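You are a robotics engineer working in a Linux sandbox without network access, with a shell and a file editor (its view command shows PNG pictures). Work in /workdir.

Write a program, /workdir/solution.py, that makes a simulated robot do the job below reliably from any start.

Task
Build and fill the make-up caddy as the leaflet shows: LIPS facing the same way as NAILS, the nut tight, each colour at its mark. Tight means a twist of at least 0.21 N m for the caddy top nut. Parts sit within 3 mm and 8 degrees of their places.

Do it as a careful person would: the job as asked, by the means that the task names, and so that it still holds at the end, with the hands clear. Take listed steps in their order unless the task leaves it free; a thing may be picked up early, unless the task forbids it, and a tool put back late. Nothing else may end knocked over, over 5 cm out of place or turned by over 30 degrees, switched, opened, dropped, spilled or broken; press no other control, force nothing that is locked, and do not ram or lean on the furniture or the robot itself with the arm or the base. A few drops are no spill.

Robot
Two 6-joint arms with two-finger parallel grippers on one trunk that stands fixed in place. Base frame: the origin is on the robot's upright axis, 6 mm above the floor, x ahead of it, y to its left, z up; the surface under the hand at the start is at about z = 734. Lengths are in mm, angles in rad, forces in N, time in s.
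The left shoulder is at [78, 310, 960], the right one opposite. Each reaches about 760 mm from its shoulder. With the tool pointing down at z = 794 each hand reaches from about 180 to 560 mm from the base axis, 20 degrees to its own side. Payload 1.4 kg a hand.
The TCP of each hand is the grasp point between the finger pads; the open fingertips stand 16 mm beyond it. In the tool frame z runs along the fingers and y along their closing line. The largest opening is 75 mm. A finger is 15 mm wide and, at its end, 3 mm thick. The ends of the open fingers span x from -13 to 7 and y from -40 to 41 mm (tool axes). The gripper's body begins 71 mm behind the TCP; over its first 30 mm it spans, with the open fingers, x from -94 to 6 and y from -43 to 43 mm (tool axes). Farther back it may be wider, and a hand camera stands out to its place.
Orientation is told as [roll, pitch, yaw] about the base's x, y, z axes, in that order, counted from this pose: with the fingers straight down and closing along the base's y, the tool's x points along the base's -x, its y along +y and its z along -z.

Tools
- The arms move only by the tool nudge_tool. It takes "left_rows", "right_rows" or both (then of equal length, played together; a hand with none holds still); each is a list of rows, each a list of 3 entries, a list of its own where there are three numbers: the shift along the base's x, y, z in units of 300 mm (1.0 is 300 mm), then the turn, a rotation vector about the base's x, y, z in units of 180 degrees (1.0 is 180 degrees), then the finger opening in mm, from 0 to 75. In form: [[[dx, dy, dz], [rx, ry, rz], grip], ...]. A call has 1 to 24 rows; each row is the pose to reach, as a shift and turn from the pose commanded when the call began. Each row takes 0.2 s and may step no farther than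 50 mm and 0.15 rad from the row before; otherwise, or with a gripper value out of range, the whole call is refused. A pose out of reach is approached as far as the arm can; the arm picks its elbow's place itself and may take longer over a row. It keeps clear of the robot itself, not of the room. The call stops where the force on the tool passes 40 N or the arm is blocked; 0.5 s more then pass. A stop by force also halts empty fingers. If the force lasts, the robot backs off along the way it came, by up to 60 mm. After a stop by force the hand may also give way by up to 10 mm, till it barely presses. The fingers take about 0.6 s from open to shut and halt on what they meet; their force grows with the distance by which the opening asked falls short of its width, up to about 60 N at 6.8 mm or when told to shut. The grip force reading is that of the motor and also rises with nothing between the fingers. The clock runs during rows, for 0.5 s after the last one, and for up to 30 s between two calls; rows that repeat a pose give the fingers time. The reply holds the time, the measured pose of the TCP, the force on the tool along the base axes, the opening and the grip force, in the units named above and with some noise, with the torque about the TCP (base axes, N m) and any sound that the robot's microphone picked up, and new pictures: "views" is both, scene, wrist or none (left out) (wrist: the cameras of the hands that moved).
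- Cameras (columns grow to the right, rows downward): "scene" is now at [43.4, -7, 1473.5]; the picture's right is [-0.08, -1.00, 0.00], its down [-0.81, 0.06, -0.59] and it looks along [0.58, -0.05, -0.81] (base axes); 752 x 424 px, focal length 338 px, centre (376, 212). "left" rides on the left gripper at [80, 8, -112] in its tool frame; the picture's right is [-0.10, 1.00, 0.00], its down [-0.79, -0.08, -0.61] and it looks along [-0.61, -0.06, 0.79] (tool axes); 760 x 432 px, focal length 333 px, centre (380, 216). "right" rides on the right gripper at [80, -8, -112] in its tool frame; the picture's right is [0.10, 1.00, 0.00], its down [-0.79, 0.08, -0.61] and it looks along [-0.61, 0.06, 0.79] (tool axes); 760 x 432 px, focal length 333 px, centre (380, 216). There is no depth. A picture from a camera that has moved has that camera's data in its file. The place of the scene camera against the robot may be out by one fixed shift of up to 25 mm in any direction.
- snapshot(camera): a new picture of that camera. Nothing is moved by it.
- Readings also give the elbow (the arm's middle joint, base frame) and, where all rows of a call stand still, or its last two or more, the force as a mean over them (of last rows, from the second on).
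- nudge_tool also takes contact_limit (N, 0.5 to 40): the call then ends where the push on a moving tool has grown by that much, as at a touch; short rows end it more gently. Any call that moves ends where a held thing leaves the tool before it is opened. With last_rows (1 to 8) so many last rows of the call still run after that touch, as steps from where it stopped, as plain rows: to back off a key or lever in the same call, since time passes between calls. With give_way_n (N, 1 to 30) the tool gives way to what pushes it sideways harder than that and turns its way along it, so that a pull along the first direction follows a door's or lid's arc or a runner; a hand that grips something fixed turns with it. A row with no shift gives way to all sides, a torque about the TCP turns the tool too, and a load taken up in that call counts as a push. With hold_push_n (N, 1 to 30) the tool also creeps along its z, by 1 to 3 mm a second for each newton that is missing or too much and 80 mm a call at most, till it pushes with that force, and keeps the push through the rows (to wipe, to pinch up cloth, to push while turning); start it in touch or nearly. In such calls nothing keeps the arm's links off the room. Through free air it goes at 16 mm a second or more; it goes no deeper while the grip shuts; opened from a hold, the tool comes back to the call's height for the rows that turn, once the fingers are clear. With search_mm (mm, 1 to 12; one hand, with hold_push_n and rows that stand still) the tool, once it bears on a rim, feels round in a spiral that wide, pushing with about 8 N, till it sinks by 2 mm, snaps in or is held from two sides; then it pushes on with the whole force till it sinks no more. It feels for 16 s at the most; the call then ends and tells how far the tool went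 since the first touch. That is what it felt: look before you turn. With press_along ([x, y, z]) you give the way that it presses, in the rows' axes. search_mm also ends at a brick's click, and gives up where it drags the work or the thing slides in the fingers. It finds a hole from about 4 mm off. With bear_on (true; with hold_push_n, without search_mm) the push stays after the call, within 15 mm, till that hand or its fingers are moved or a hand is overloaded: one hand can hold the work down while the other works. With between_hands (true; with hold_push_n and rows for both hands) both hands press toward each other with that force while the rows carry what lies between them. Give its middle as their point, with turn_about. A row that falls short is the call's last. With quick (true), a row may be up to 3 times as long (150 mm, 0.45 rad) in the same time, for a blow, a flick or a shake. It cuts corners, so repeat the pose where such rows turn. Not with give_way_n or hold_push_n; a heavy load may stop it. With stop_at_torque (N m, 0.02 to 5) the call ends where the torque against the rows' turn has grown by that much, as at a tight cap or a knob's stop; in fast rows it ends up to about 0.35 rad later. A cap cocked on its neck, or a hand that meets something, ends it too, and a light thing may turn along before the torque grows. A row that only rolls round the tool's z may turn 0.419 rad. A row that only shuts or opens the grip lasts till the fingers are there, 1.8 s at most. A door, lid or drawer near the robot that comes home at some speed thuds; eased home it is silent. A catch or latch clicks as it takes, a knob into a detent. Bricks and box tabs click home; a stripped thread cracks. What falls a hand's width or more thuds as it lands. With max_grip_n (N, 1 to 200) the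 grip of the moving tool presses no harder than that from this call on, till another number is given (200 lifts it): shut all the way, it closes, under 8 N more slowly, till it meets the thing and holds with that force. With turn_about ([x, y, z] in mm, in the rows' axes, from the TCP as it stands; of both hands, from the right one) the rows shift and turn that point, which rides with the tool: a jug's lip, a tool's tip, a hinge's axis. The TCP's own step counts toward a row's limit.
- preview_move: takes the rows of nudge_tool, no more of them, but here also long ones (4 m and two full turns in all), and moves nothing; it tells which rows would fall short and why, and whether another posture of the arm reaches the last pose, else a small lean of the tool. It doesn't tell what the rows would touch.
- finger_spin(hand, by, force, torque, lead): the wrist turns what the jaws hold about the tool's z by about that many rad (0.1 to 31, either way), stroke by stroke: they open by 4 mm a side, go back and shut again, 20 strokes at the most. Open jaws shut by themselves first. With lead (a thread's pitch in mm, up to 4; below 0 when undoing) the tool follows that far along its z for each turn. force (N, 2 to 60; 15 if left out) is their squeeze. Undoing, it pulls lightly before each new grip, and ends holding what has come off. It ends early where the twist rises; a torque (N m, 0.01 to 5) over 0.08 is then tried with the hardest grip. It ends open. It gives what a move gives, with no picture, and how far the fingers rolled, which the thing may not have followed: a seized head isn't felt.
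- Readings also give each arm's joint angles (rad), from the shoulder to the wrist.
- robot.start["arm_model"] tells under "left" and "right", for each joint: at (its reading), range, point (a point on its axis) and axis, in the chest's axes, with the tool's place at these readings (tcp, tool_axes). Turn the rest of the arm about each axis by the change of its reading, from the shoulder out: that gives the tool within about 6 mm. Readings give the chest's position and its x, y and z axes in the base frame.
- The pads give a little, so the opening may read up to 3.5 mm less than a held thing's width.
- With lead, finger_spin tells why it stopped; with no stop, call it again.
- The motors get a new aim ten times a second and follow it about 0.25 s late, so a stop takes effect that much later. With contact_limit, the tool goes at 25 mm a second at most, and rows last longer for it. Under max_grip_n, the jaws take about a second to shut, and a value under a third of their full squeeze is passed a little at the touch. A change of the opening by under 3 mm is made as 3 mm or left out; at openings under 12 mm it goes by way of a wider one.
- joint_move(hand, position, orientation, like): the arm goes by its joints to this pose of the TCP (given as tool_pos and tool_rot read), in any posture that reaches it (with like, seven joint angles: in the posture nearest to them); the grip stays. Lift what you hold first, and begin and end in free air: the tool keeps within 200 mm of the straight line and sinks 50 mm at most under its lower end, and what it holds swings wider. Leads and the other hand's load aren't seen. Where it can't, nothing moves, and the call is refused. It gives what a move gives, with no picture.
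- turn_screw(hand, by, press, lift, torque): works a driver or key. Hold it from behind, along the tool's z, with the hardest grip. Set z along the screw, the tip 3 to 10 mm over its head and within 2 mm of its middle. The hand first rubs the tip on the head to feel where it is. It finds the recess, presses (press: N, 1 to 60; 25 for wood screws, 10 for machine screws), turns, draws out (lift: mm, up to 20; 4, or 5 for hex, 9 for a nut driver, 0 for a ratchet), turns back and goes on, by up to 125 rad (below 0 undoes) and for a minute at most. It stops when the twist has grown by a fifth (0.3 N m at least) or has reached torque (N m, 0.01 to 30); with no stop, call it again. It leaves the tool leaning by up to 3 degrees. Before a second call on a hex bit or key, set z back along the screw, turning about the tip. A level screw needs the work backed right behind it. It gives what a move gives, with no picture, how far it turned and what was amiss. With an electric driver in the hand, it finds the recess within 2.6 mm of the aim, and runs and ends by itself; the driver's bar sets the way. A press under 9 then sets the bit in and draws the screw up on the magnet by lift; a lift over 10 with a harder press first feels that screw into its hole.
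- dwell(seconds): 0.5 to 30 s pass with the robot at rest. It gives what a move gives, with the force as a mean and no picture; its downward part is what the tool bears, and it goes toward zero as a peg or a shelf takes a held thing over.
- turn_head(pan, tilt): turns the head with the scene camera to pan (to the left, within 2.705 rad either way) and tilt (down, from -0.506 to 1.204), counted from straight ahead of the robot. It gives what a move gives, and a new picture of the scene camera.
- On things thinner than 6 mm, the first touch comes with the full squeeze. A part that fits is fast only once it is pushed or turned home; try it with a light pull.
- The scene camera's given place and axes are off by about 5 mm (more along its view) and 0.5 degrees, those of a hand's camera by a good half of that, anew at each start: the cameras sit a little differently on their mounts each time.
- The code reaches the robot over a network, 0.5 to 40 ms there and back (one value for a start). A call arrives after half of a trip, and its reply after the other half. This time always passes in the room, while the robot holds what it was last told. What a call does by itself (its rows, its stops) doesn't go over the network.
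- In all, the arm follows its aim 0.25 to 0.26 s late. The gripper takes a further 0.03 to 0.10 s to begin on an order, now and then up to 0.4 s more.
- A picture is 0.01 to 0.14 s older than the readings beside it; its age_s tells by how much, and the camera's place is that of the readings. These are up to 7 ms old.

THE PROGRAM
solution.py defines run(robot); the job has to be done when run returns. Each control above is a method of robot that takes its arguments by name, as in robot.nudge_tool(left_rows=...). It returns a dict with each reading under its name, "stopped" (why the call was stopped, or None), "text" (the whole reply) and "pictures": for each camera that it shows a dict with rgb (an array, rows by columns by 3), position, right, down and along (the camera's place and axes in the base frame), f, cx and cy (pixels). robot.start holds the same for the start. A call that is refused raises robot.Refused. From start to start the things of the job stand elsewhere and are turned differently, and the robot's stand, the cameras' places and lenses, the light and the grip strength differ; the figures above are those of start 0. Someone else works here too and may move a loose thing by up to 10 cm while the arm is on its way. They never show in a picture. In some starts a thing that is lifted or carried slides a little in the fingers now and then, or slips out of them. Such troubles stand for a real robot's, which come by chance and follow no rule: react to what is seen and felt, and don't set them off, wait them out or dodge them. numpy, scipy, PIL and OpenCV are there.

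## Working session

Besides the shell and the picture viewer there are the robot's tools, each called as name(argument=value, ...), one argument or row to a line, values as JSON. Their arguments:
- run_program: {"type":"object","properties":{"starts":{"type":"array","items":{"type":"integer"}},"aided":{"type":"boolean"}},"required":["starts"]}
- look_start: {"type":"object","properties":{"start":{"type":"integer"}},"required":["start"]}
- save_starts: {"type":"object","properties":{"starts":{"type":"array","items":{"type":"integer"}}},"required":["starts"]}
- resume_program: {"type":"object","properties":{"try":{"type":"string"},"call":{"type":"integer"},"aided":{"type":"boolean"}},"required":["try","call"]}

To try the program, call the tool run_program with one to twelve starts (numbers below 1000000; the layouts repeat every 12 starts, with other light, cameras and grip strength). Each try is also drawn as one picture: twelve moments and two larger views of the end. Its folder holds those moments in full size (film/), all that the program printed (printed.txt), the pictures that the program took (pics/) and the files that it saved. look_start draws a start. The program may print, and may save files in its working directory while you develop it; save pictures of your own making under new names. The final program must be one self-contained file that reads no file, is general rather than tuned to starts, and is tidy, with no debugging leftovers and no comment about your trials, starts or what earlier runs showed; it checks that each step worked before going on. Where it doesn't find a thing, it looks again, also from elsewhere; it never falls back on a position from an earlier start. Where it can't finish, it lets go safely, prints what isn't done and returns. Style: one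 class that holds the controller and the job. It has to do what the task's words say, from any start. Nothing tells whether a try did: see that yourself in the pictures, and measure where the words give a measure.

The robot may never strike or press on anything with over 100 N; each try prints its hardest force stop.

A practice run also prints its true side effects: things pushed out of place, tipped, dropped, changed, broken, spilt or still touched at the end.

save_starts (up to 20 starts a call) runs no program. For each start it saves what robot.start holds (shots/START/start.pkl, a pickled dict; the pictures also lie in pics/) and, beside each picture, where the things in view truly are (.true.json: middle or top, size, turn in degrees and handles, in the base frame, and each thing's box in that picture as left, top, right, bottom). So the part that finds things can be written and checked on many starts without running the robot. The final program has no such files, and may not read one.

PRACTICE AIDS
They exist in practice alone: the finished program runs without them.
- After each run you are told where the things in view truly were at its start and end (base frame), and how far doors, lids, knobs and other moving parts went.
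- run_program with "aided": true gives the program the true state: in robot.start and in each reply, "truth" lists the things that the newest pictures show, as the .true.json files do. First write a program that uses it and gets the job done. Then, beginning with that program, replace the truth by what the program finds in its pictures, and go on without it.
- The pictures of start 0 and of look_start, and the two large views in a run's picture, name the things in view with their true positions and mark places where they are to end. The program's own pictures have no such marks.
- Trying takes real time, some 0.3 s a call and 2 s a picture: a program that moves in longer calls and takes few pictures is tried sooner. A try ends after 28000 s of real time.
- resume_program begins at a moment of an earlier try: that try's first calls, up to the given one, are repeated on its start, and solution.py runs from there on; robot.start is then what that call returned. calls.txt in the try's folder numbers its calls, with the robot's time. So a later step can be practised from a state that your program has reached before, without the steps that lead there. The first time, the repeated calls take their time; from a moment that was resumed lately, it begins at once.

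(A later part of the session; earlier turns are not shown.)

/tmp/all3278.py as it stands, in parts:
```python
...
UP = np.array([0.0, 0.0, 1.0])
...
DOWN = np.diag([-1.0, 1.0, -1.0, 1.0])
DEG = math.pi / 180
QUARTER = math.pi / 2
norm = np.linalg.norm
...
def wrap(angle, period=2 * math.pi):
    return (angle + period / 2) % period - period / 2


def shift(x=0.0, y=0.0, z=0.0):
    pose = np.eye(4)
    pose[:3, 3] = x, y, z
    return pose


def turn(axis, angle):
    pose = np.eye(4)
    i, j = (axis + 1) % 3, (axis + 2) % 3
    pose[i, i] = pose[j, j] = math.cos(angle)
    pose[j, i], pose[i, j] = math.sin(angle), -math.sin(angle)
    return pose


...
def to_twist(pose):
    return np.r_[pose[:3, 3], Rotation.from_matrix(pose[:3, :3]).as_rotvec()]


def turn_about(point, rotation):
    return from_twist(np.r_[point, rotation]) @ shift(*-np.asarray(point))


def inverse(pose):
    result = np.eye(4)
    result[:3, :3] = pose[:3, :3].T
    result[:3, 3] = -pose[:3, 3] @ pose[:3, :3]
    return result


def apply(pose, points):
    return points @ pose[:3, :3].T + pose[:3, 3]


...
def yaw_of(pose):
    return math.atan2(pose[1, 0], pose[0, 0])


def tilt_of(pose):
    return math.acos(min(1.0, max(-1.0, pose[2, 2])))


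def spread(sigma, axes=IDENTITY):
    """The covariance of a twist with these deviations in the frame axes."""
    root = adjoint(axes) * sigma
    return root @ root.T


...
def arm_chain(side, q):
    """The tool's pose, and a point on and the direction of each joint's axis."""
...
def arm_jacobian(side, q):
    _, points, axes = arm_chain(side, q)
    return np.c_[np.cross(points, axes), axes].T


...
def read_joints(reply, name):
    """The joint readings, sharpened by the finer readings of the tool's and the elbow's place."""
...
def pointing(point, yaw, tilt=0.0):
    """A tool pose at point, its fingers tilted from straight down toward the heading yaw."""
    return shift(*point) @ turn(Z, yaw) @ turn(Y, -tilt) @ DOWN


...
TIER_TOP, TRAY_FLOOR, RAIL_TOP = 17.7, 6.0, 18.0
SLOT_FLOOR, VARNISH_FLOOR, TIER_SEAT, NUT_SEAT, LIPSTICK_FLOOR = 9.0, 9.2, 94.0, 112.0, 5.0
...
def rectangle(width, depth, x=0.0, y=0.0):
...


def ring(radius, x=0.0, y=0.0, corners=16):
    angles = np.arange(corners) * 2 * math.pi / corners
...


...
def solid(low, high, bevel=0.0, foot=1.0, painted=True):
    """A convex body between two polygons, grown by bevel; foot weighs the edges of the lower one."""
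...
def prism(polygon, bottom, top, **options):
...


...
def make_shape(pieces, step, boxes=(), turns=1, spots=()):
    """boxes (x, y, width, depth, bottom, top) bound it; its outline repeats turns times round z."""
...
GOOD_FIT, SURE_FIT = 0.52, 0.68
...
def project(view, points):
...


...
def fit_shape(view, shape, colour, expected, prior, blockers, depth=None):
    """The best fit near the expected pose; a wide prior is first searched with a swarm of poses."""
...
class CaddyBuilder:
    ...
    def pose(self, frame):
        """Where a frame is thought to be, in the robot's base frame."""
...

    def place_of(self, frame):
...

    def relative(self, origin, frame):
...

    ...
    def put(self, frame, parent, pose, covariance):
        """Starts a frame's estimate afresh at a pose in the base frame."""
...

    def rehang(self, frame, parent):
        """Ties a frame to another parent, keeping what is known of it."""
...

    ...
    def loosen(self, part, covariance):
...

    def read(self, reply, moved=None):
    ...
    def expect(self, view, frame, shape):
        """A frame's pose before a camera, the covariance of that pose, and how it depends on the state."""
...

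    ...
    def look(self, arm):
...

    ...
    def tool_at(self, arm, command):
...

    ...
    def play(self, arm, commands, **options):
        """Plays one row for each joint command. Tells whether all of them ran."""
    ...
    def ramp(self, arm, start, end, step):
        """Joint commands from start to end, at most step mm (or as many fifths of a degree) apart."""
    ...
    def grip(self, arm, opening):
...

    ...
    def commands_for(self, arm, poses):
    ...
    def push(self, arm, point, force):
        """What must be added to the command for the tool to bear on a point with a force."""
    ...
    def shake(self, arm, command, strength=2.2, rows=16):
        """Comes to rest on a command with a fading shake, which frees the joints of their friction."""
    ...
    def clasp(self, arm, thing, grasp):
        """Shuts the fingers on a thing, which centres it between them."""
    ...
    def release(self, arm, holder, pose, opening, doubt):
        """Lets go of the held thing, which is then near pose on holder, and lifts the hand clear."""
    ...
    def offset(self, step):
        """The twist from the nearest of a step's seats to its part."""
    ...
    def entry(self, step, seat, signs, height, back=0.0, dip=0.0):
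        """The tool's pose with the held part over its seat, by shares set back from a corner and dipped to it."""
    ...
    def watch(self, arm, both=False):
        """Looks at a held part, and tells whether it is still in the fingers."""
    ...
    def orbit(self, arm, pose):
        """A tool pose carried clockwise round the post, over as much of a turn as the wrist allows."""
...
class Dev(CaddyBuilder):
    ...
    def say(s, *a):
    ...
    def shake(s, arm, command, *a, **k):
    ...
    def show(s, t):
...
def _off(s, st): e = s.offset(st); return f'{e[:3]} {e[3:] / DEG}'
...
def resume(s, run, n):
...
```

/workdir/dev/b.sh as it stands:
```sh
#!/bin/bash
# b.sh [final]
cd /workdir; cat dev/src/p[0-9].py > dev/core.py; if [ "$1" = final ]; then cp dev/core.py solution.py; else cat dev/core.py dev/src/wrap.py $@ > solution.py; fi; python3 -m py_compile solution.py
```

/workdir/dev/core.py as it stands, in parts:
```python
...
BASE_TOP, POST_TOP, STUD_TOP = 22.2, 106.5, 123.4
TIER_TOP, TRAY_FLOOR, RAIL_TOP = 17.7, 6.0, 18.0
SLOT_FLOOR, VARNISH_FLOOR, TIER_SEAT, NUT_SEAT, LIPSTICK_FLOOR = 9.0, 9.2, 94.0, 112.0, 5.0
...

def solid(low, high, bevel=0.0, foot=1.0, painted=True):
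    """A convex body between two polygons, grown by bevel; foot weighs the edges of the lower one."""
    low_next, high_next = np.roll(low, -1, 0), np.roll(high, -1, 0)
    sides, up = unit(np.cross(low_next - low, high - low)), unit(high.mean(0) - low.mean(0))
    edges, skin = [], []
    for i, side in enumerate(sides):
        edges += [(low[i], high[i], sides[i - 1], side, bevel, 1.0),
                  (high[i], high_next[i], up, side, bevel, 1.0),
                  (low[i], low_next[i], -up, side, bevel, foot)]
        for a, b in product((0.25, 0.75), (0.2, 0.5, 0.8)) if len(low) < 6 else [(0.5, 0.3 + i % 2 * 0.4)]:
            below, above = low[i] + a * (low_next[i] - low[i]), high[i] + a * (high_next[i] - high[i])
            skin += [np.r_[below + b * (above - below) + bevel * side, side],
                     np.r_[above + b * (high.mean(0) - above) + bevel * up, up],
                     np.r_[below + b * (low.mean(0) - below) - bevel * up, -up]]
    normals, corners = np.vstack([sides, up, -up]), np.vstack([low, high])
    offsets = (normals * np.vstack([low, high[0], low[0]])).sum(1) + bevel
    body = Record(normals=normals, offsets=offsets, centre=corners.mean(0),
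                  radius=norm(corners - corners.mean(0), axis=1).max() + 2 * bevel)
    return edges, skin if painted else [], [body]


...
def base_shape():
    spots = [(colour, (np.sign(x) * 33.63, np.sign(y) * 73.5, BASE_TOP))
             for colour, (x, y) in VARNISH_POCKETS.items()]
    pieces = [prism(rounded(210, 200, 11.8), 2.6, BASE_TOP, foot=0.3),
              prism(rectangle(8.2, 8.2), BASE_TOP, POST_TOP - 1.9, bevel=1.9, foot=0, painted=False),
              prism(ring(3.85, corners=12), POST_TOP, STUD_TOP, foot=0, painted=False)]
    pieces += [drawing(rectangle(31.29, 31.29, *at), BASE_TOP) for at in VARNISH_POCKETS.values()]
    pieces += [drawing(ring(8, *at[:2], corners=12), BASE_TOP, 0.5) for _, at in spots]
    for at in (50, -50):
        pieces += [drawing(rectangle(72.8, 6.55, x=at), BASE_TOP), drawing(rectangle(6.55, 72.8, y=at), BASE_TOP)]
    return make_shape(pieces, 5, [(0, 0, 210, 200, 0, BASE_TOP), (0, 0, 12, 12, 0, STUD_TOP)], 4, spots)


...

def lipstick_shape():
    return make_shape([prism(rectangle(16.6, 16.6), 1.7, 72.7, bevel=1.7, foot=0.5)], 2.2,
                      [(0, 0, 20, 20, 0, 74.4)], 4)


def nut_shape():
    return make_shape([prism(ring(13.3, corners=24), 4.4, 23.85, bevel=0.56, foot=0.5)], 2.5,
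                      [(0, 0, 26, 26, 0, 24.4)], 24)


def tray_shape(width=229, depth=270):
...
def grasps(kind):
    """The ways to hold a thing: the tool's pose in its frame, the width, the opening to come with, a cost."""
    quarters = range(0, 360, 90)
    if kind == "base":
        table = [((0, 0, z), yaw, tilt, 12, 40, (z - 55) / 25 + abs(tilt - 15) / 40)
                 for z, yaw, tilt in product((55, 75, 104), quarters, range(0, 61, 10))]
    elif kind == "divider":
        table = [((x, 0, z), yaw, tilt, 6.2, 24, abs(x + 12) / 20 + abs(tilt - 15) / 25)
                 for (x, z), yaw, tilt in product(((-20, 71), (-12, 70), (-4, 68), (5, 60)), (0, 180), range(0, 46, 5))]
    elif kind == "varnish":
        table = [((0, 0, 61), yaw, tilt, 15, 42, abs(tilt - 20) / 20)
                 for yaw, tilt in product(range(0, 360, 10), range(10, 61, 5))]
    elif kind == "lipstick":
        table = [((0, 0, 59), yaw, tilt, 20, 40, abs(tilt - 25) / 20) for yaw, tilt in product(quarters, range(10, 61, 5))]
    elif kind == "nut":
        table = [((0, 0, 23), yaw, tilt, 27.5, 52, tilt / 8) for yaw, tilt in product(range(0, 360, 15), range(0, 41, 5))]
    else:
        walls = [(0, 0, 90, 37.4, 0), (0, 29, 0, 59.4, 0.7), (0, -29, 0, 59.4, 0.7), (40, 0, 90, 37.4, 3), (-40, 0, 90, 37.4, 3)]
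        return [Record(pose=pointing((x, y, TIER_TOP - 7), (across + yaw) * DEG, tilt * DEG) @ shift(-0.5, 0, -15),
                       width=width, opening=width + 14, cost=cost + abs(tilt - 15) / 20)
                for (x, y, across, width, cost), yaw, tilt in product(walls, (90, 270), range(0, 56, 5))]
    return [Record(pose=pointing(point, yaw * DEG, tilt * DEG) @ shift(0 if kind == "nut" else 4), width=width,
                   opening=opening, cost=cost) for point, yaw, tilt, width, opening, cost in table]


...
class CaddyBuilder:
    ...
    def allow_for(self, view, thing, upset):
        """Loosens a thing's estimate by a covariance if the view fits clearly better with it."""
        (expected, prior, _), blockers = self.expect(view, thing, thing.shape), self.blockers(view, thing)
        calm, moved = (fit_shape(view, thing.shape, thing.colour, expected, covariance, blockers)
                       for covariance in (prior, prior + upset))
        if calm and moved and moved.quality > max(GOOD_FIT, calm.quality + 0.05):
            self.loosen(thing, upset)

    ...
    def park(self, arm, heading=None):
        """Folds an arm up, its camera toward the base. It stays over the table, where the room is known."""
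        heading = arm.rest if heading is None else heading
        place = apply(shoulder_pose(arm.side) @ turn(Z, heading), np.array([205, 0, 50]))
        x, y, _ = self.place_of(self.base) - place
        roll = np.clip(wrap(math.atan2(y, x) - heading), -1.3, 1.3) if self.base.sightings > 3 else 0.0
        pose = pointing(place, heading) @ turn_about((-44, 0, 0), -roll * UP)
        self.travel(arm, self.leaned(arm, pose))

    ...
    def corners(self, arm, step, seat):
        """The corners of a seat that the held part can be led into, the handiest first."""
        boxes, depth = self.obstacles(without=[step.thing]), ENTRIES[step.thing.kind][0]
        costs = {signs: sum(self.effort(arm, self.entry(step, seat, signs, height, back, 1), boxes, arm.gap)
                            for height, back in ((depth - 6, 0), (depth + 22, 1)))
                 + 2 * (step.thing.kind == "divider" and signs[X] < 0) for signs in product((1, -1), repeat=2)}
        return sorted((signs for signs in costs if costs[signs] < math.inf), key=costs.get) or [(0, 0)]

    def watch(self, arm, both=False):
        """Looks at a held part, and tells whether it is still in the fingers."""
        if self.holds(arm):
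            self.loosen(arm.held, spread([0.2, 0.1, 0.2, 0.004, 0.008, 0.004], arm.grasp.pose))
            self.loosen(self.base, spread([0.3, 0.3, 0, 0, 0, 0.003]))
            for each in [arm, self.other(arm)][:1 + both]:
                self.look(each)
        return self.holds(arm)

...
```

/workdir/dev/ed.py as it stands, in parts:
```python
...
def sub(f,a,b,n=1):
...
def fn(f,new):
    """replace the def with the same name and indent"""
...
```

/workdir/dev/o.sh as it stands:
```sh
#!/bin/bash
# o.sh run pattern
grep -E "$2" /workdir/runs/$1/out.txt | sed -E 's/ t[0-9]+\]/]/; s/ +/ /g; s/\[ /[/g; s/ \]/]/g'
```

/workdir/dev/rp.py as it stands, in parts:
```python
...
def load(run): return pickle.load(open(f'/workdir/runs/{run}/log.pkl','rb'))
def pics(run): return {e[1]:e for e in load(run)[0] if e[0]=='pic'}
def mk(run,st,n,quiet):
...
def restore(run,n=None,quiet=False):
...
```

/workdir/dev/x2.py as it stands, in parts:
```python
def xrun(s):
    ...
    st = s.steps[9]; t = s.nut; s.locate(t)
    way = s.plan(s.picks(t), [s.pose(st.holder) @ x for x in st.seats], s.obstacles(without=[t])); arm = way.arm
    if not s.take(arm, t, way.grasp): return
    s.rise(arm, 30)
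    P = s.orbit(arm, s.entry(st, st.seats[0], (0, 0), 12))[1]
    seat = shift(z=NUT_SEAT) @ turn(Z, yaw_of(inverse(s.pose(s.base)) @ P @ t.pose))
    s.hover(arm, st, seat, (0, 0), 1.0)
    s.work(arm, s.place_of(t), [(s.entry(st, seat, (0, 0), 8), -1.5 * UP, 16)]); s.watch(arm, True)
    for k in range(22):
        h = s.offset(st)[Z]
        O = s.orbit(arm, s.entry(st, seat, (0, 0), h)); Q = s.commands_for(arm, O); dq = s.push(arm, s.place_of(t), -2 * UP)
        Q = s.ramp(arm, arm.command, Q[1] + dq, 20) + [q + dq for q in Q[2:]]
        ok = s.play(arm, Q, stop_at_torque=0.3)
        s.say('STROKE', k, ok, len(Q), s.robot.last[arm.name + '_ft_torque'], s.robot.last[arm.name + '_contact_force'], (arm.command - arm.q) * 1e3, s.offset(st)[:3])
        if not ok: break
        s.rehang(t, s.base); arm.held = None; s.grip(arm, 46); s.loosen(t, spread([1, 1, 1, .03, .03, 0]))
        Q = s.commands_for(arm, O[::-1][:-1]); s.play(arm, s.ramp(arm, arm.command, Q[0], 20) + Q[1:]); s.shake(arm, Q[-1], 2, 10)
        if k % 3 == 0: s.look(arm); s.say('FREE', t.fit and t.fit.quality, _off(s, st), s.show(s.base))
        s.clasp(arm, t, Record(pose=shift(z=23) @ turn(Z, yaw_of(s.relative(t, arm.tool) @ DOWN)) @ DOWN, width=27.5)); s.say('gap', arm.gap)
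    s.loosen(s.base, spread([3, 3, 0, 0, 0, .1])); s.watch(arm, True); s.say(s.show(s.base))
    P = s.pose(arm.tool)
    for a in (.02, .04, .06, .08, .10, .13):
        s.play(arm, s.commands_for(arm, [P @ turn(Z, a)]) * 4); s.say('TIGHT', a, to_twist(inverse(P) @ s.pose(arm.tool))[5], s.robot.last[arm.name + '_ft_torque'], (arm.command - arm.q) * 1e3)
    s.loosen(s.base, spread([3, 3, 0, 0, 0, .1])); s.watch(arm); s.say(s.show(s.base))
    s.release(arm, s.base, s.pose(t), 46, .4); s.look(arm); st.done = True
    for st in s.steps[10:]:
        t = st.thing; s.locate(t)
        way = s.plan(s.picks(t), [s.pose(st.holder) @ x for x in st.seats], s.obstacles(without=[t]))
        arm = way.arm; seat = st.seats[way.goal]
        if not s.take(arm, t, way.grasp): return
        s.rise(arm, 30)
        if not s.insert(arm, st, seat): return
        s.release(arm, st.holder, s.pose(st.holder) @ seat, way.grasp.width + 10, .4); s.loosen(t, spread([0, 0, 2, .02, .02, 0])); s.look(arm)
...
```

View /workdir/v/a.png

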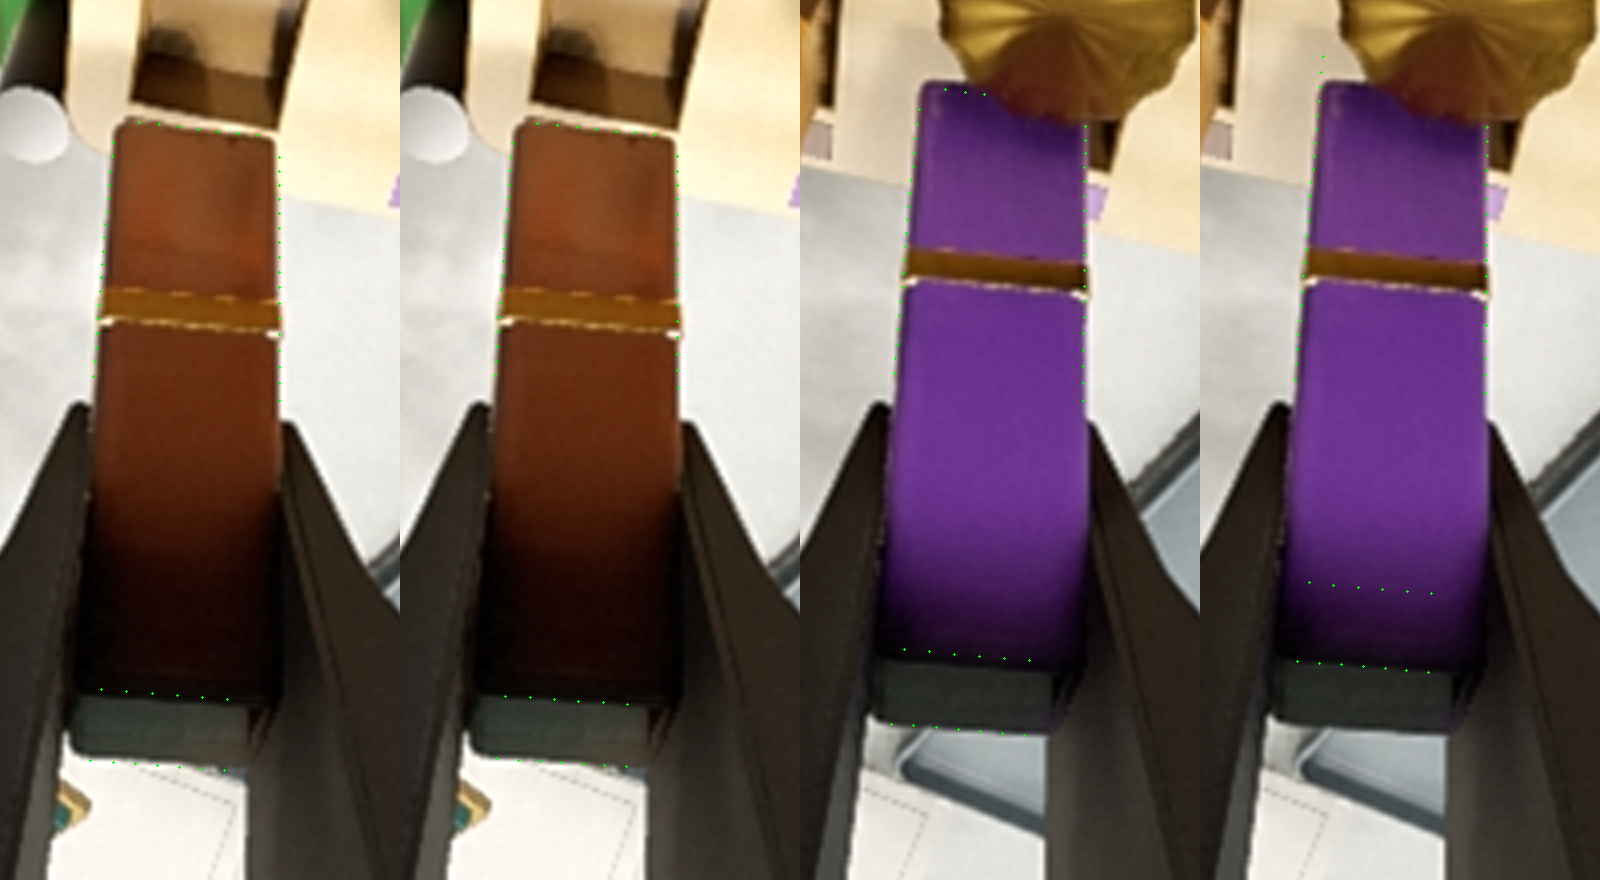

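```bash
cd /workdir; python3 - <<'E'
import json,glob
seen=set()
for f in sorted(glob.glob('runs/*/pics/*.true.json'))+glob.glob('shots/*/pics/*.true.json'):
    for t in json.load(open(f))['things']:
        k=t['name'].split()[-1]
        if k not in seen: seen.add(k); print({a:b for a,b in t.items() if a!='box'})
E
cd dev; cat > t9.py <<'E'
from rp import *
P=pics('013_start0')
for n in P:
    if 395<n<500:
        d=mk('013_start0',P[n][4],n,True);print(n,round(yaw_of(d.tier.pose)/DEG,1),end='; ')
print()
d=mk('013_start0',P[412][4],412,True)
for n,name,a,r in load('013_start0')[1]:
    if 410<n<432 and name=='nudge_tool':
        q=read_joints(r,'left');T=arm_chain(1,q)[0];F=np.array(r['left_contact_force']);w=np.r_[F,np.cross(T[:3,3],F)+1000*np.array(r['left_ft_torque'])]
        print(n,len(a['left_rows']),np.round(w@arm_jacobian(1,q)),round(q[5],3),r['left_finger_gap'])
d,v=restore('013_start0',450);t=d.arms[1].held;e,prior,_=d.expect(v,t,t.shape);f=fit_shape(v,t.shape,None,e,prior,[])
eye=inverse(f.pose)[:3,3];print(eye,[(z,np.round((project(v,apply(f.pose,np.array([-10.,0,z])))[1]+.5-70)*4)) for z in range(20,34)])
E
python3 t9.py; cd ..; python3 dev/ov.py 013_start0 2 1.0 413 424
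```

```text
{'name': 'caddy base', 'centre': [494.0, -63.0, 807.0], 'size': [210.0, 200.0, 124.0], 'yaw': -97.0, 'tilt': 0, 'foot_top_z': [745.0, 869.0]}
{'name': 'caddy divider', 'centre': [480.0, 280.0, 794.0], 'size': [72.0, 6.0, 85.0], 'yaw': -93.0, 'tilt': 0, 'foot_top_z': [751.0, 836.0]}
{'name': 'teal nail varnish', 'centre': [555.0, -355.0, 788.0], 'size': [30.0, 30.0, 74.0], 'yaw': -82.0, 'tilt': 0, 'foot_top_z': [751.0, 825.0]}
{'name': 'caddy top tier', 'centre': [683.0, 308.0, 772.0], 'size': [120.0, 100.0, 18.0], 'yaw': -43.0, 'tilt': 0, 'foot_top_z': [763.0, 781.0]}
{'name': 'beige square lipstick', 'centre': [480.0, -329.0, 788.0], 'size': [20.0, 20.0, 74.0], 'yaw': -90.0, 'tilt': 0, 'foot_top_z': [751.0, 825.0]}
396 0.1; 397 -0.0; 402 -0.0; 406 -0.0; 410 -0.0; 412 -0.0; 413 -0.0; 420 -0.0; 423 -0.0; 424 -0.0; 431 -0.0; 435 -0.0; 439 -0.0; 443 -0.0; 446 -0.0; 450 -0.0; 451 -0.0; 456 -0.0; 460 -0.0; 462 -0.0; 466 -0.0; 467 -0.0; 470 -0.0; 474 -0.0; 476 -0.0; 480 -0.0; 481 -0.0; 484 -0.0; 488 -0.0; 491 -0.0; 495 -0.0; 499 -0.0; 
411 16 [ 346.  213. 1221.  924.  -93. -194.] 1.721 27.0
414 24 [  484. -1146. -1642.  -767.   -19.   -50.] -1.274 27.0
415 4 [   64. -1123. -2109. -1256.   -40.  -117.] -1.831 27.0
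416 3 [-247.  358.  615.  356.   54.   65.] -1.83 46.2
417 24 [-233. -393. -799. -466.   26.    2.] 1.157 46.2
418 4 [  228.  -486. -1746. -1218.  -236.   164.] 1.711 46.2
419 11 [-125.  -26. -531. -469.   50.   65.] 1.718 46.2
421 3 [ 313. -159.  177.  257. -132.  -31.] 1.717 27.3
422 24 [406.  88. 363. 183. -85. -55.] 1.714 27.3
425 4 [  55. 1031. 1062.  382.   59.    1.] 1.709 27.3
426 4 [-518.  849.  423.  -99.  188.   83.] 1.689 27.3
427 4 [  61. 1711.  950.  210.  -72.  133.] 1.677 27.3
428 4 [-135. 1960. 1291.  379.   72.   88.] 1.66 27.3
429 4 [ 398. 1645.  826.  159. -168.  135.] 1.642 27.3
430 4 [-145. 1948. 1319.  417.   86.   91.] 1.614 27.3
[-124.6   -9.   124.2] [(20, np.float64(250.0)), (21, np.float64(257.0)), (22, np.float64(264.0)), (23, np.float64(271.0)), (24, np.float64(278.0)), (25, np.float64(285.0)), (26, np.float64(292.0)), (27, np.float64(299.0)), (28, np.float64(306.0)), (29, np.float64(313.0)), (30, np.float64(320.0)), (31, np.float64(327.0)), (32, np.float64(335.0)), (33, np.float64(342.0))]
```

View /workdir/v/a.png

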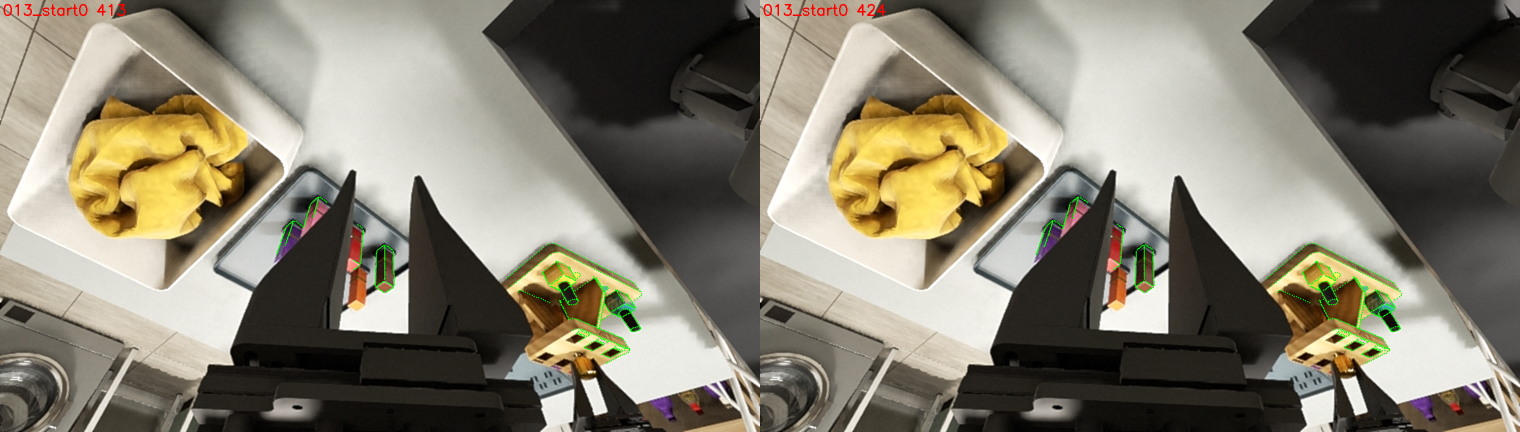

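```bash
cd /workdir/dev
python3 - <<'E'
from ed import *
sub('p2','def solid(low, high, bevel=0.0, foot=1.0, painted=True):','def solid(low, high, bevel=0.0, foot=1.0, painted=3):')
sub('p2','''    """A convex body between two polygons, grown by bevel; foot weighs the edges of the lower one."""''','''    """A convex body between two polygons, grown by bevel.

    foot weighs the lower polygon's edges; painted counts which of sides, top and foot have the thing's colour.
    """''')
sub('p2','- bevel * up, -up]]\n','- bevel * up, -up]][:painted]\n')
sub('p2','return edges, skin if painted else [], [body]','return edges, skin, [body]')
sub('p2','painted=False','painted=0',0)
fn('p2','''
def lipstick_shape():
    band = [(apply(side, np.array([10.1, -8, z])), apply(side, np.array([10.1, 8, z])), side[:3, X], side[:3, X], 0.0, 0.6)
            for side in (turn(Z, k * QUARTER) for k in range(4)) for z in (26.5, 30.5)]
    return make_shape([prism(rectangle(16.6, 16.6), 1.7, 72.5, bevel=1.7, foot=0.7, painted=1), (band, [], [])],
                      2.2, [(0, 0, 20, 20, 0, 74.2)], 4)
''')
sub('p4','if calm and moved and moved.quality > max(GOOD_FIT, calm.quality + 0.05):','if calm and moved and moved.quality > GOOD_FIT and moved.edges > calm.edges + 0.1:')
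sub('p4','pose = pointing(place, heading) @ turn_about((-44, 0, 0), -roll * UP)','pose = pointing(place, heading) @ turn_about((-44, 0, 0), -roll * UP) @ turn(Y, -0.25 * abs(roll))')
sub('p7','depth + 22','depth + 32',0)
sub('p7','''            self.loosen(self.base, spread([0.3, 0.3, 0, 0, 0, 0.003]))
''','''            self.loosen(self.base, spread([0.3, 0.3, 0, 0, 0, 0.003]))
            self.loosen(self.tier, spread([0, 0, 0, 0, 0, 0.02 * (self.tier.parent is self.base)]))
''')
E
python3 - <<'E'
s=open('/workdir/dev/x2.py').read()
a=s.index('    for k in range(22)');b=s.index('    s.release(arm, s.base, s.pose(t), 46')
s=s[:a]+'''    def tr(): return [{a: b for a, b in x.items() if a != 'box'} for x in s.robot.truth if 'nut' in x['name']], [x['yaw'] for x in s.robot.truth if x['name'][-4:] in ('base', 'tier')]
    for k in range(22):
        h = s.offset(st)[Z]
        O = s.orbit(arm, s.entry(st, seat, (0, 0), h)); Q = s.commands_for(arm, O); dq = s.push(arm, s.place_of(t), -2 * UP)
        Q = s.ramp(arm, arm.command, Q[1] + dq, 15) + [q + dq for q in Q[2:]]
        ok = s.play(arm, Q, **(dict(stop_at_torque=0.45) if h < 3.5 else {}))
        s.say('STROKE', k, ok, len(Q), s.robot.last[arm.name + '_ft_torque'], s.robot.last[arm.name + '_contact_force'], (arm.command - arm.q) * 1e3, s.offset(st)[:3], arm.q[5])
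        if not ok or abs(arm.command - arm.q)[5] > .05: break
        s.rehang(t, s.base); arm.held = None; s.grip(arm, 46); s.loosen(t, spread([1, 1, 1, .03, .03, 0]))
        Q = s.commands_for(arm, O[::-1][:-1]); s.play(arm, s.ramp(arm, arm.command, Q[0], 20) + Q[1:-1][::-2][::-1] + Q[-1:], quick=True); s.shake(arm, Q[-1], 2, 8)
        s.look(arm); s.say('FREE', t.fit and round(t.fit.quality, 2), _off(s, st), tr())
        s.clasp(arm, t, Record(pose=shift(z=23) @ turn(Z, yaw_of(s.relative(t, arm.tool) @ DOWN)) @ DOWN, width=27.5))
    s.loosen(s.base, spread([3, 3, 0, 0, 0, .2])); s.watch(arm, True); s.say('B', s.show(s.base), tr())
    P = s.tool_at(arm, arm.command)
    for a in (.02, .04, .06, .08, .10, .13, .16, .2, .25):
        s.play(arm, s.commands_for(arm, [P @ turn(Z, a)]) * 3); s.say('TIGHT', a, round(to_twist(inverse(P) @ s.pose(arm.tool))[5], 3), s.robot.last[arm.name + '_ft_torque'], (arm.command - arm.q) * 1e3)
    s.loosen(s.base, spread([3, 3, 0, 0, 0, .1])); s.watch(arm); s.say('B', s.show(s.base), tr())
'''+s[b:]
open('/workdir/dev/x2.py','w').write(s)
E
./b.sh dev/x2.py
```

```text
(no output)
```

resume_program(
  try="011_start0",
  call=379,
  aided=true,
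)

```text
start 0: the program ran to its end; ended at 1014 s after 83 calls; force stops 0; side effects: none; picture: runs/014_start0/film.png
truly, at the start (base frame, mm): caddy base middle [544.0, -30.0, 796.0], turned -16.0 degrees; caddy divider middle [478.0, 287.0, 782.0], turned -93.0 degrees; caddy divider middle [513.0, 286.0, 782.0], turned -93.0 degrees; caddy divider middle [548.0, 284.0, 782.0], turned -93.0 degrees; caddy divider middle [583.0, 283.0, 782.0], turned -93.0 degrees; teal nail varnish middle [584.0, -369.0, 777.0], turned -83.0 degrees; yellow nail varnish middle [586.0, -269.0, 777.0], turned -103.0 degrees; blue nail varnish middle [633.0, -420.0, 777.0], turned -76.0 degrees; green nail varnish middle [635.0, -320.0, 777.0], turned -96.0 degrees; caddy top tier middle [720.0, 246.0, 761.0], turned 9.0 degrees; beige square lipstick middle [510.0, -342.0, 777.0], turned -91.0 degrees; pink square lipstick middle [448.0, -406.0, 777.0], turned -91.0 degrees; orange square lipstick middle [511.0, -277.0, 777.0], turned -91.0 degrees; red square lipstick middle [450.0, -341.0, 777.0], turned -91.0 degrees; purple square lipstick middle [508.0, -407.0, 777.0], turned -91.0 degrees; brown square lipstick middle [451.0, -276.0, 777.0], turned -91.0 degrees
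truly, at the end (base frame, mm): caddy base middle [335.0, 27.0, 796.0], turned -76.0 degrees; caddy divider middle [347.0, -22.0, 785.0], turned -76.0 degrees; caddy divider middle [384.0, 39.0, 785.0], turned 14.0 degrees; caddy divider middle [323.0, 76.0, 785.0], turned 104.0 degrees; caddy divider middle [286.0, 15.0, 785.0], turned -166.0 degrees; teal nail varnish middle [252.0, 79.0, 780.0], turned 14.0 degrees; yellow nail varnish middle [286.0, -57.0, 780.0], turned 13.0 degrees; blue nail varnish middle [384.0, 111.0, 780.0], turned -74.0 degrees; green nail varnish middle [418.0, -24.0, 780.0], turned -74.0 degrees; caddy top tier middle [335.0, 28.0, 837.0], turned -76.0 degrees; beige square lipstick middle [510.0, -342.0, 777.0], turned -91.0 degrees; pink square lipstick middle [448.0, -406.0, 777.0], turned -91.0 degrees; orange square lipstick middle [511.0, -277.0, 777.0], turned -91.0 degrees; red square lipstick middle [450.0, -341.0, 777.0], turned -91.0 degrees; purple square lipstick middle [508.0, -407.0, 777.0], turned -91.0 degrees; brown square lipstick middle [451.0, -276.0, 777.0], turned -91.0 degrees
Traceback (most recent call last):
  File "solution.py", line 1662, in run
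    try: d.run()
         ~~~~~^^
  File "solution.py", line 1703, in xrun
    ok = s.play(arm, Q, **(dict(stop_at_torque=0.45) if h < 3.5 else {}))
  File "solution.py", line 1058, in play
    reply = self.robot.nudge_tool(**{arm.name + "_rows": rows}, **options)
  File "solution.py", line 1620, in f
    r = getattr(s._r, name)(**k); s.t = r.get('t', s.t)
Refused: row 18 steps farther than a row can; nothing moved
```

```bash
cd /workdir; dev/o.sh 014_start0 'WATCH|WORK|END|UPSET|!!|STROKE|FREE|TIGHT|cpu' | sed 's/inhand.*//' | cut -c1-230 | head -95
```

```text
[394] WATCH True [3.9 0.6 36.6] [1. -1. 0.] 
[399] WATCH True [-0.2 2.4 14.4] [0.3 -0.6 -0.] 
[402] WATCH True [-0.1 0.3 15.8] [-0.1 -0.1 -0.1] 
[403] WORK True [0.2 -0. 10.5] [-0.3 -0.2 -0.3] F [0.6, -0.2, 1.0]
[405] WATCH True [0.2 0.5 10.8] [-0.3 -0.2 -0.3] 
[407] STROKE 0 True 28 [-0.21, 0.02, 0.05] [1.2, -1.8, 0.6] [-0.2 -12.2 8.9 -4.7 -0.4 -16.5] [-1.8 0. 7.1] -1.8273923746575629
[411] FREE 0.85 [0. -0.2 7.4] [-1.8 0.1 -5.5] ([], [-76.0, -76.0])
[414] STROKE 1 True 28 [-0.31, -0.04, 0.09] [3.1, -2.5, 2.3] [0.9 -6. 12.1 -6.3 3.4 -21.6] [1.7 0.3 6.6] -1.8151080675492313
[418] FREE 0.83 [-0.2 -0. 7.4] [1.9 -0.3 3.8] ([{'name': 'caddy top nut', 'centre': [333.0, 27.0, 865.0], 'size': [28.0, 27.0, 26.0], 'yaw': -64.0, 'tilt': 0, 'foot_top_z': [852.0, 878.0]}], [-76.0, -76.0])
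[421] STROKE 2 True 28 [-0.61, -0.27, 0.12] [-0.6, 1.1, -0.6] [3.7 1. 3.9 -0.1 6.6 -21.6] [-1.3 -2.4 7.] -1.7969234875350353
[425] FREE 0.87 [0.7 0.6 6.6] [-0.6 -1. -1.7] ([], [-76.0, -76.0])
[428] STROKE 3 True 28 [-0.19, -0.06, 0.07] [1.7, -2.4, 2.5] [-0.1 -1.1 9. -3.4 4.6 -21.] [0.1 0.8 6.8] -1.79604017526353
[432] FREE 0.91 [-0.5 -0.3 5.1] [-0.1 1.5 -7.2] ([], [-76.0, -76.0])
[435] STROKE 4 True 28 [-0.44, -0.14, 0.1] [2.1, -2.3, 3.2] [-0.3 -1.6 10.7 -6.9 4.3 -24.5] [0.9 -0. 5.3] -1.7892210652153344
[439] FREE 0.86 [0.2 0.5 4.3] [1.2 -0.8 3.1] ([], [-76.0, -76.0])
[442] STROKE 5 True 28 [0.06, 0.12, 0.11] [2.8, -3.8, 3.4] [2.4 3.1 5.1 -1.7 5.6 -7.5] [-2.2 0.1 4.9] -1.8041149509123193
[446] FREE 0.87 [0.3 -0.5 4.6] [-0.6 0.6 -2.3] ([{'name': 'caddy top nut', 'centre': [333.0, 28.0, 862.0], 'size': [28.0, 27.0, 26.0], 'yaw': 168.0, 'tilt': 0, 'foot_top_z': [849.0, 875.0]}], [-76.0, -76.0])
[449] STROKE 6 True 28 [0.0, 0.05, 0.12] [1.9, -3.8, 3.0] [-0.3 -6.8 18. -11.3 3.1 -17.1] [0.4 1. 4.5] -1.7834959974254212
[453] FREE 0.86 [-0.5 0. 3.4] [0.3 0.6 7.1] ([], [-76.0, -76.0])
[456] STROKE 7 True 28 [-0.01, 0.09, 0.06] [4.2, -4.8, 1.7] [2.2 -9.2 18.5 -13.2 0.8 -11.7] [-0.8 -3.4 6.6] -1.7878825362387414
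[460] FREE 0.84 [0.5 -0.2 3.5] [-1.1 -0.4 0.6] ([], [-76.0, -76.0])
[462] cpu 7 01:00:28 01:04:52
```

```bash
cd /workdir/dev; cat > t9.py <<'E'
from rp import *
np.set_printoptions(precision=2)
d=restore('014_start0');arm=d.arms[0];st=d.steps[9]
P=d.entry(st,st.seats[0],(0,0),3);print(180-tilt_of(P)/DEG,arm.offsets,arm.droop)
O=d.orbit(arm,P);Q=d.commands_for(arm,O)
for a,b in list(zip(Q,Q[1:]))[::3]:
    t=to_twist(inverse(arm_chain(1,a)[0])@arm_chain(1,b)[0]);print(a,round(norm(t[:3]),1),round(norm(t[3:]),3))
for n,name,a,r in load('014_start0')[1]:
    if n in(408,410,417,431,445,452,454,455,456,457,459):
        e=[x for x in pics('014_start0') if x>n];q=read_joints(r,'left')
        print(n,len(a['left_rows']),r['t'],r['left_contact_force'],r['left_tool_pos'], (pics('014_start0')[e[0]][4]['arms'][0].command-q)*1e3 if e[0]==n+1 else '')
E
python3 t9.py
```

```text
11.64471431484543 [ 0.01 -0.    0.01 -0.01 -0.   -0.01] [-0.   -0.   -0.01 -0.   -0.   -0.  ]
[0.67 0.26 1.9  0.77 1.53 1.87] 0.9 0.14
[0.63 0.34 1.79 0.83 1.44 1.42] 1.0 0.14
[0.62 0.45 1.63 0.95 1.38 0.98] 0.9 0.14
[0.63 0.57 1.45 1.09 1.36 0.57] 0.8 0.14
[0.67 0.68 1.27 1.24 1.36 0.18] 0.8 0.14
[ 0.72  0.77  1.12  1.37  1.4  -0.19] 0.8 0.14
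[ 0.89  0.73  1.18  1.42  1.59 -1.28] 1.0 0.14
[ 0.93  0.64  1.34  1.33  1.67 -1.65] 1.0 0.14
408 3 895.3 [1.2, -2.4, 0.5] [333.1, 26.1, 877.6] 
410 9 901.1 [2.3, -0.9, 1.4] [332.6, 24.2, 882.8] [ 0.09 -3.19 -1.35 -5.16  0.56 -0.24]
417 9 916.6 [1.1, -1.1, -0.2] [333.6, 22.9, 884.7] [-1.03 -5.1   2.33 -1.99 -0.    1.79]
431 9 948.1 [2.5, -1.0, 0.8] [333.1, 21.8, 887.1] [-5.41 -9.93  6.1  -4.59  2.4  -0.82]
445 9 979.9 [-0.2, 0.3, -0.4] [329.9, 20.8, 888.3] [-0.65 -4.52 -5.47  0.33 -0.73  0.58]
452 9 995.8 [0.2, -0.3, 0.0] [330.3, 20.4, 889.6] [-2.98 -4.78  0.03 -4.24 -0.59 -3.15]
454 3 997.7 [-1.6, 1.1, 0.0] [324.1, 22.3, 892.8] 
455 24 1003.1 [0.1, -0.4, 0.7] [339.2, 31.5, 892.7] 
456 4 1004.4 [4.2, -4.8, 1.7] [341.2, 28.0, 892.7] 
457 3 1006.3 [-0.3, 0.8, 3.0] [335.5, 41.9, 897.9] 
459 9 1012.2 [0.0, -0.8, -0.6] [329.5, 21.5, 895.0] [ 2.53  0.05 -4.2  -3.12  0.83  3.74]
```

```bash
cd /workdir/dev
python3 - <<'E'
from ed import *
fn('p2','''
def nut_shape():
    return make_shape([prism(ring(13.2, corners=24), 6, 25.4, bevel=0.56, foot=0.5)], 2.5,
                      [(0, 0, 26, 26, 0, 26)], 24)
''')
sub('p2','((0, 0, 23), yaw, tilt, 27.5, 52','((0, 0, NUT_GRIP), yaw, tilt, 27.5, 52')
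sub('p2','TIER_TOP, TRAY_FLOOR, RAIL_TOP = 17.7, 6.0, 18.0','TIER_TOP, TRAY_FLOOR, RAIL_TOP, NUT_GRIP, PITCH = 17.7, 6.0, 18.0, 24.0, 1.25')
s=open('/workdir/dev/x2.py').read()
s=s.replace("O = s.orbit(arm, s.entry(st, seat, (0, 0), h));","O = s.orbit(arm, s.entry(st, seat, (0, 0), h) if k == 0 else s.pose(s.base) @ shift(z=NUT_SEAT + NUT_GRIP + h) @ DOWN);")
s=s.replace("        Q = s.commands_for(arm, O[::-1][:-1]);","        O = s.orbit(arm, s.pose(s.base) @ shift(z=NUT_SEAT + NUT_GRIP + s.offset(st)[Z]) @ DOWN); s.put(t, s.base, s.pose(s.base) @ shift(z=NUT_SEAT + s.offset(st)[Z]), spread([.3, .3, 1.5, .005, .005, .005]))\n        Q = s.commands_for(arm, O[::-1][:-1]);")
s=s.replace("**(dict(stop_at_torque=0.45) if h < 3.5 else {})","stop_at_torque=0.45")
open('/workdir/dev/x2.py','w').write(s)
E
./b.sh dev/x2.py
```

```text
(no output)
```

resume_program(
  try="011_start0",
  call=379,
  aided=true,
)

```text
start 0: the program ran to its end; ended at 1460 s after 269 calls; force stops 0; side effects: mc purple is still touched; picture: runs/015_start0/film.png
truly, at the start (base frame, mm): caddy base middle [544.0, -30.0, 796.0], turned -16.0 degrees; caddy divider middle [478.0, 287.0, 782.0], turned -93.0 degrees; caddy divider middle [513.0, 286.0, 782.0], turned -93.0 degrees; caddy divider middle [548.0, 284.0, 782.0], turned -93.0 degrees; caddy divider middle [583.0, 283.0, 782.0], turned -93.0 degrees; teal nail varnish middle [584.0, -369.0, 777.0], turned -83.0 degrees; yellow nail varnish middle [586.0, -269.0, 777.0], turned -103.0 degrees; blue nail varnish middle [633.0, -420.0, 777.0], turned -76.0 degrees; green nail varnish middle [635.0, -320.0, 777.0], turned -96.0 degrees; caddy top tier middle [720.0, 246.0, 761.0], turned 9.0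 degrees; beige square lipstick middle [510.0, -342.0, 777.0], turned -91.0 degrees; pink square lipstick middle [448.0, -406.0, 777.0], turned -91.0 degrees; orange square lipstick middle [511.0, -277.0, 777.0], turned -91.0 degrees; red square lipstick middle [450.0, -341.0, 777.0], turned -91.0 degrees; purple square lipstick middle [508.0, -407.0, 777.0], turned -91.0 degrees; brown square lipstick middle [451.0, -276.0, 777.0], turned -91.0 degrees
truly, at the end (base frame, mm): caddy base middle [335.0, 38.0, 796.0], turned -135.0 degrees; caddy divider middle [299.0, 2.0, 785.0], turned -135.0 degrees; caddy divider middle [370.0, 2.0, 785.0], turned -45.0 degrees; caddy divider middle [370.0, 73.0, 785.0], turned 45.0 degrees; caddy divider middle [299.0, 73.0, 785.0], turned 135.0 degrees; teal nail varnish middle [336.0, 136.0, 780.0], turned -45.0 degrees; yellow nail varnish middle [237.0, 36.0, 780.0], turned -44.0 degrees; blue nail varnish middle [432.0, 40.0, 780.0], turned -134.0 degrees; green nail varnish middle [334.0, -59.0, 780.0], turned -133.0 degrees; caddy top tier middle [335.0, 38.0, 836.0], turned -135.0 degrees; purple square lipstick middle [363.0, 78.0, 895.0], turned -47.0 degrees; brown square lipstick middle [409.0, 25.0, 793.0], turned -53.0 degrees; caddy top nut middle [334.0, 38.0, 858.0], turned -93.0 degrees; divider tray middle [586.0, 242.0, 744.0], turned -93.0 degrees
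```

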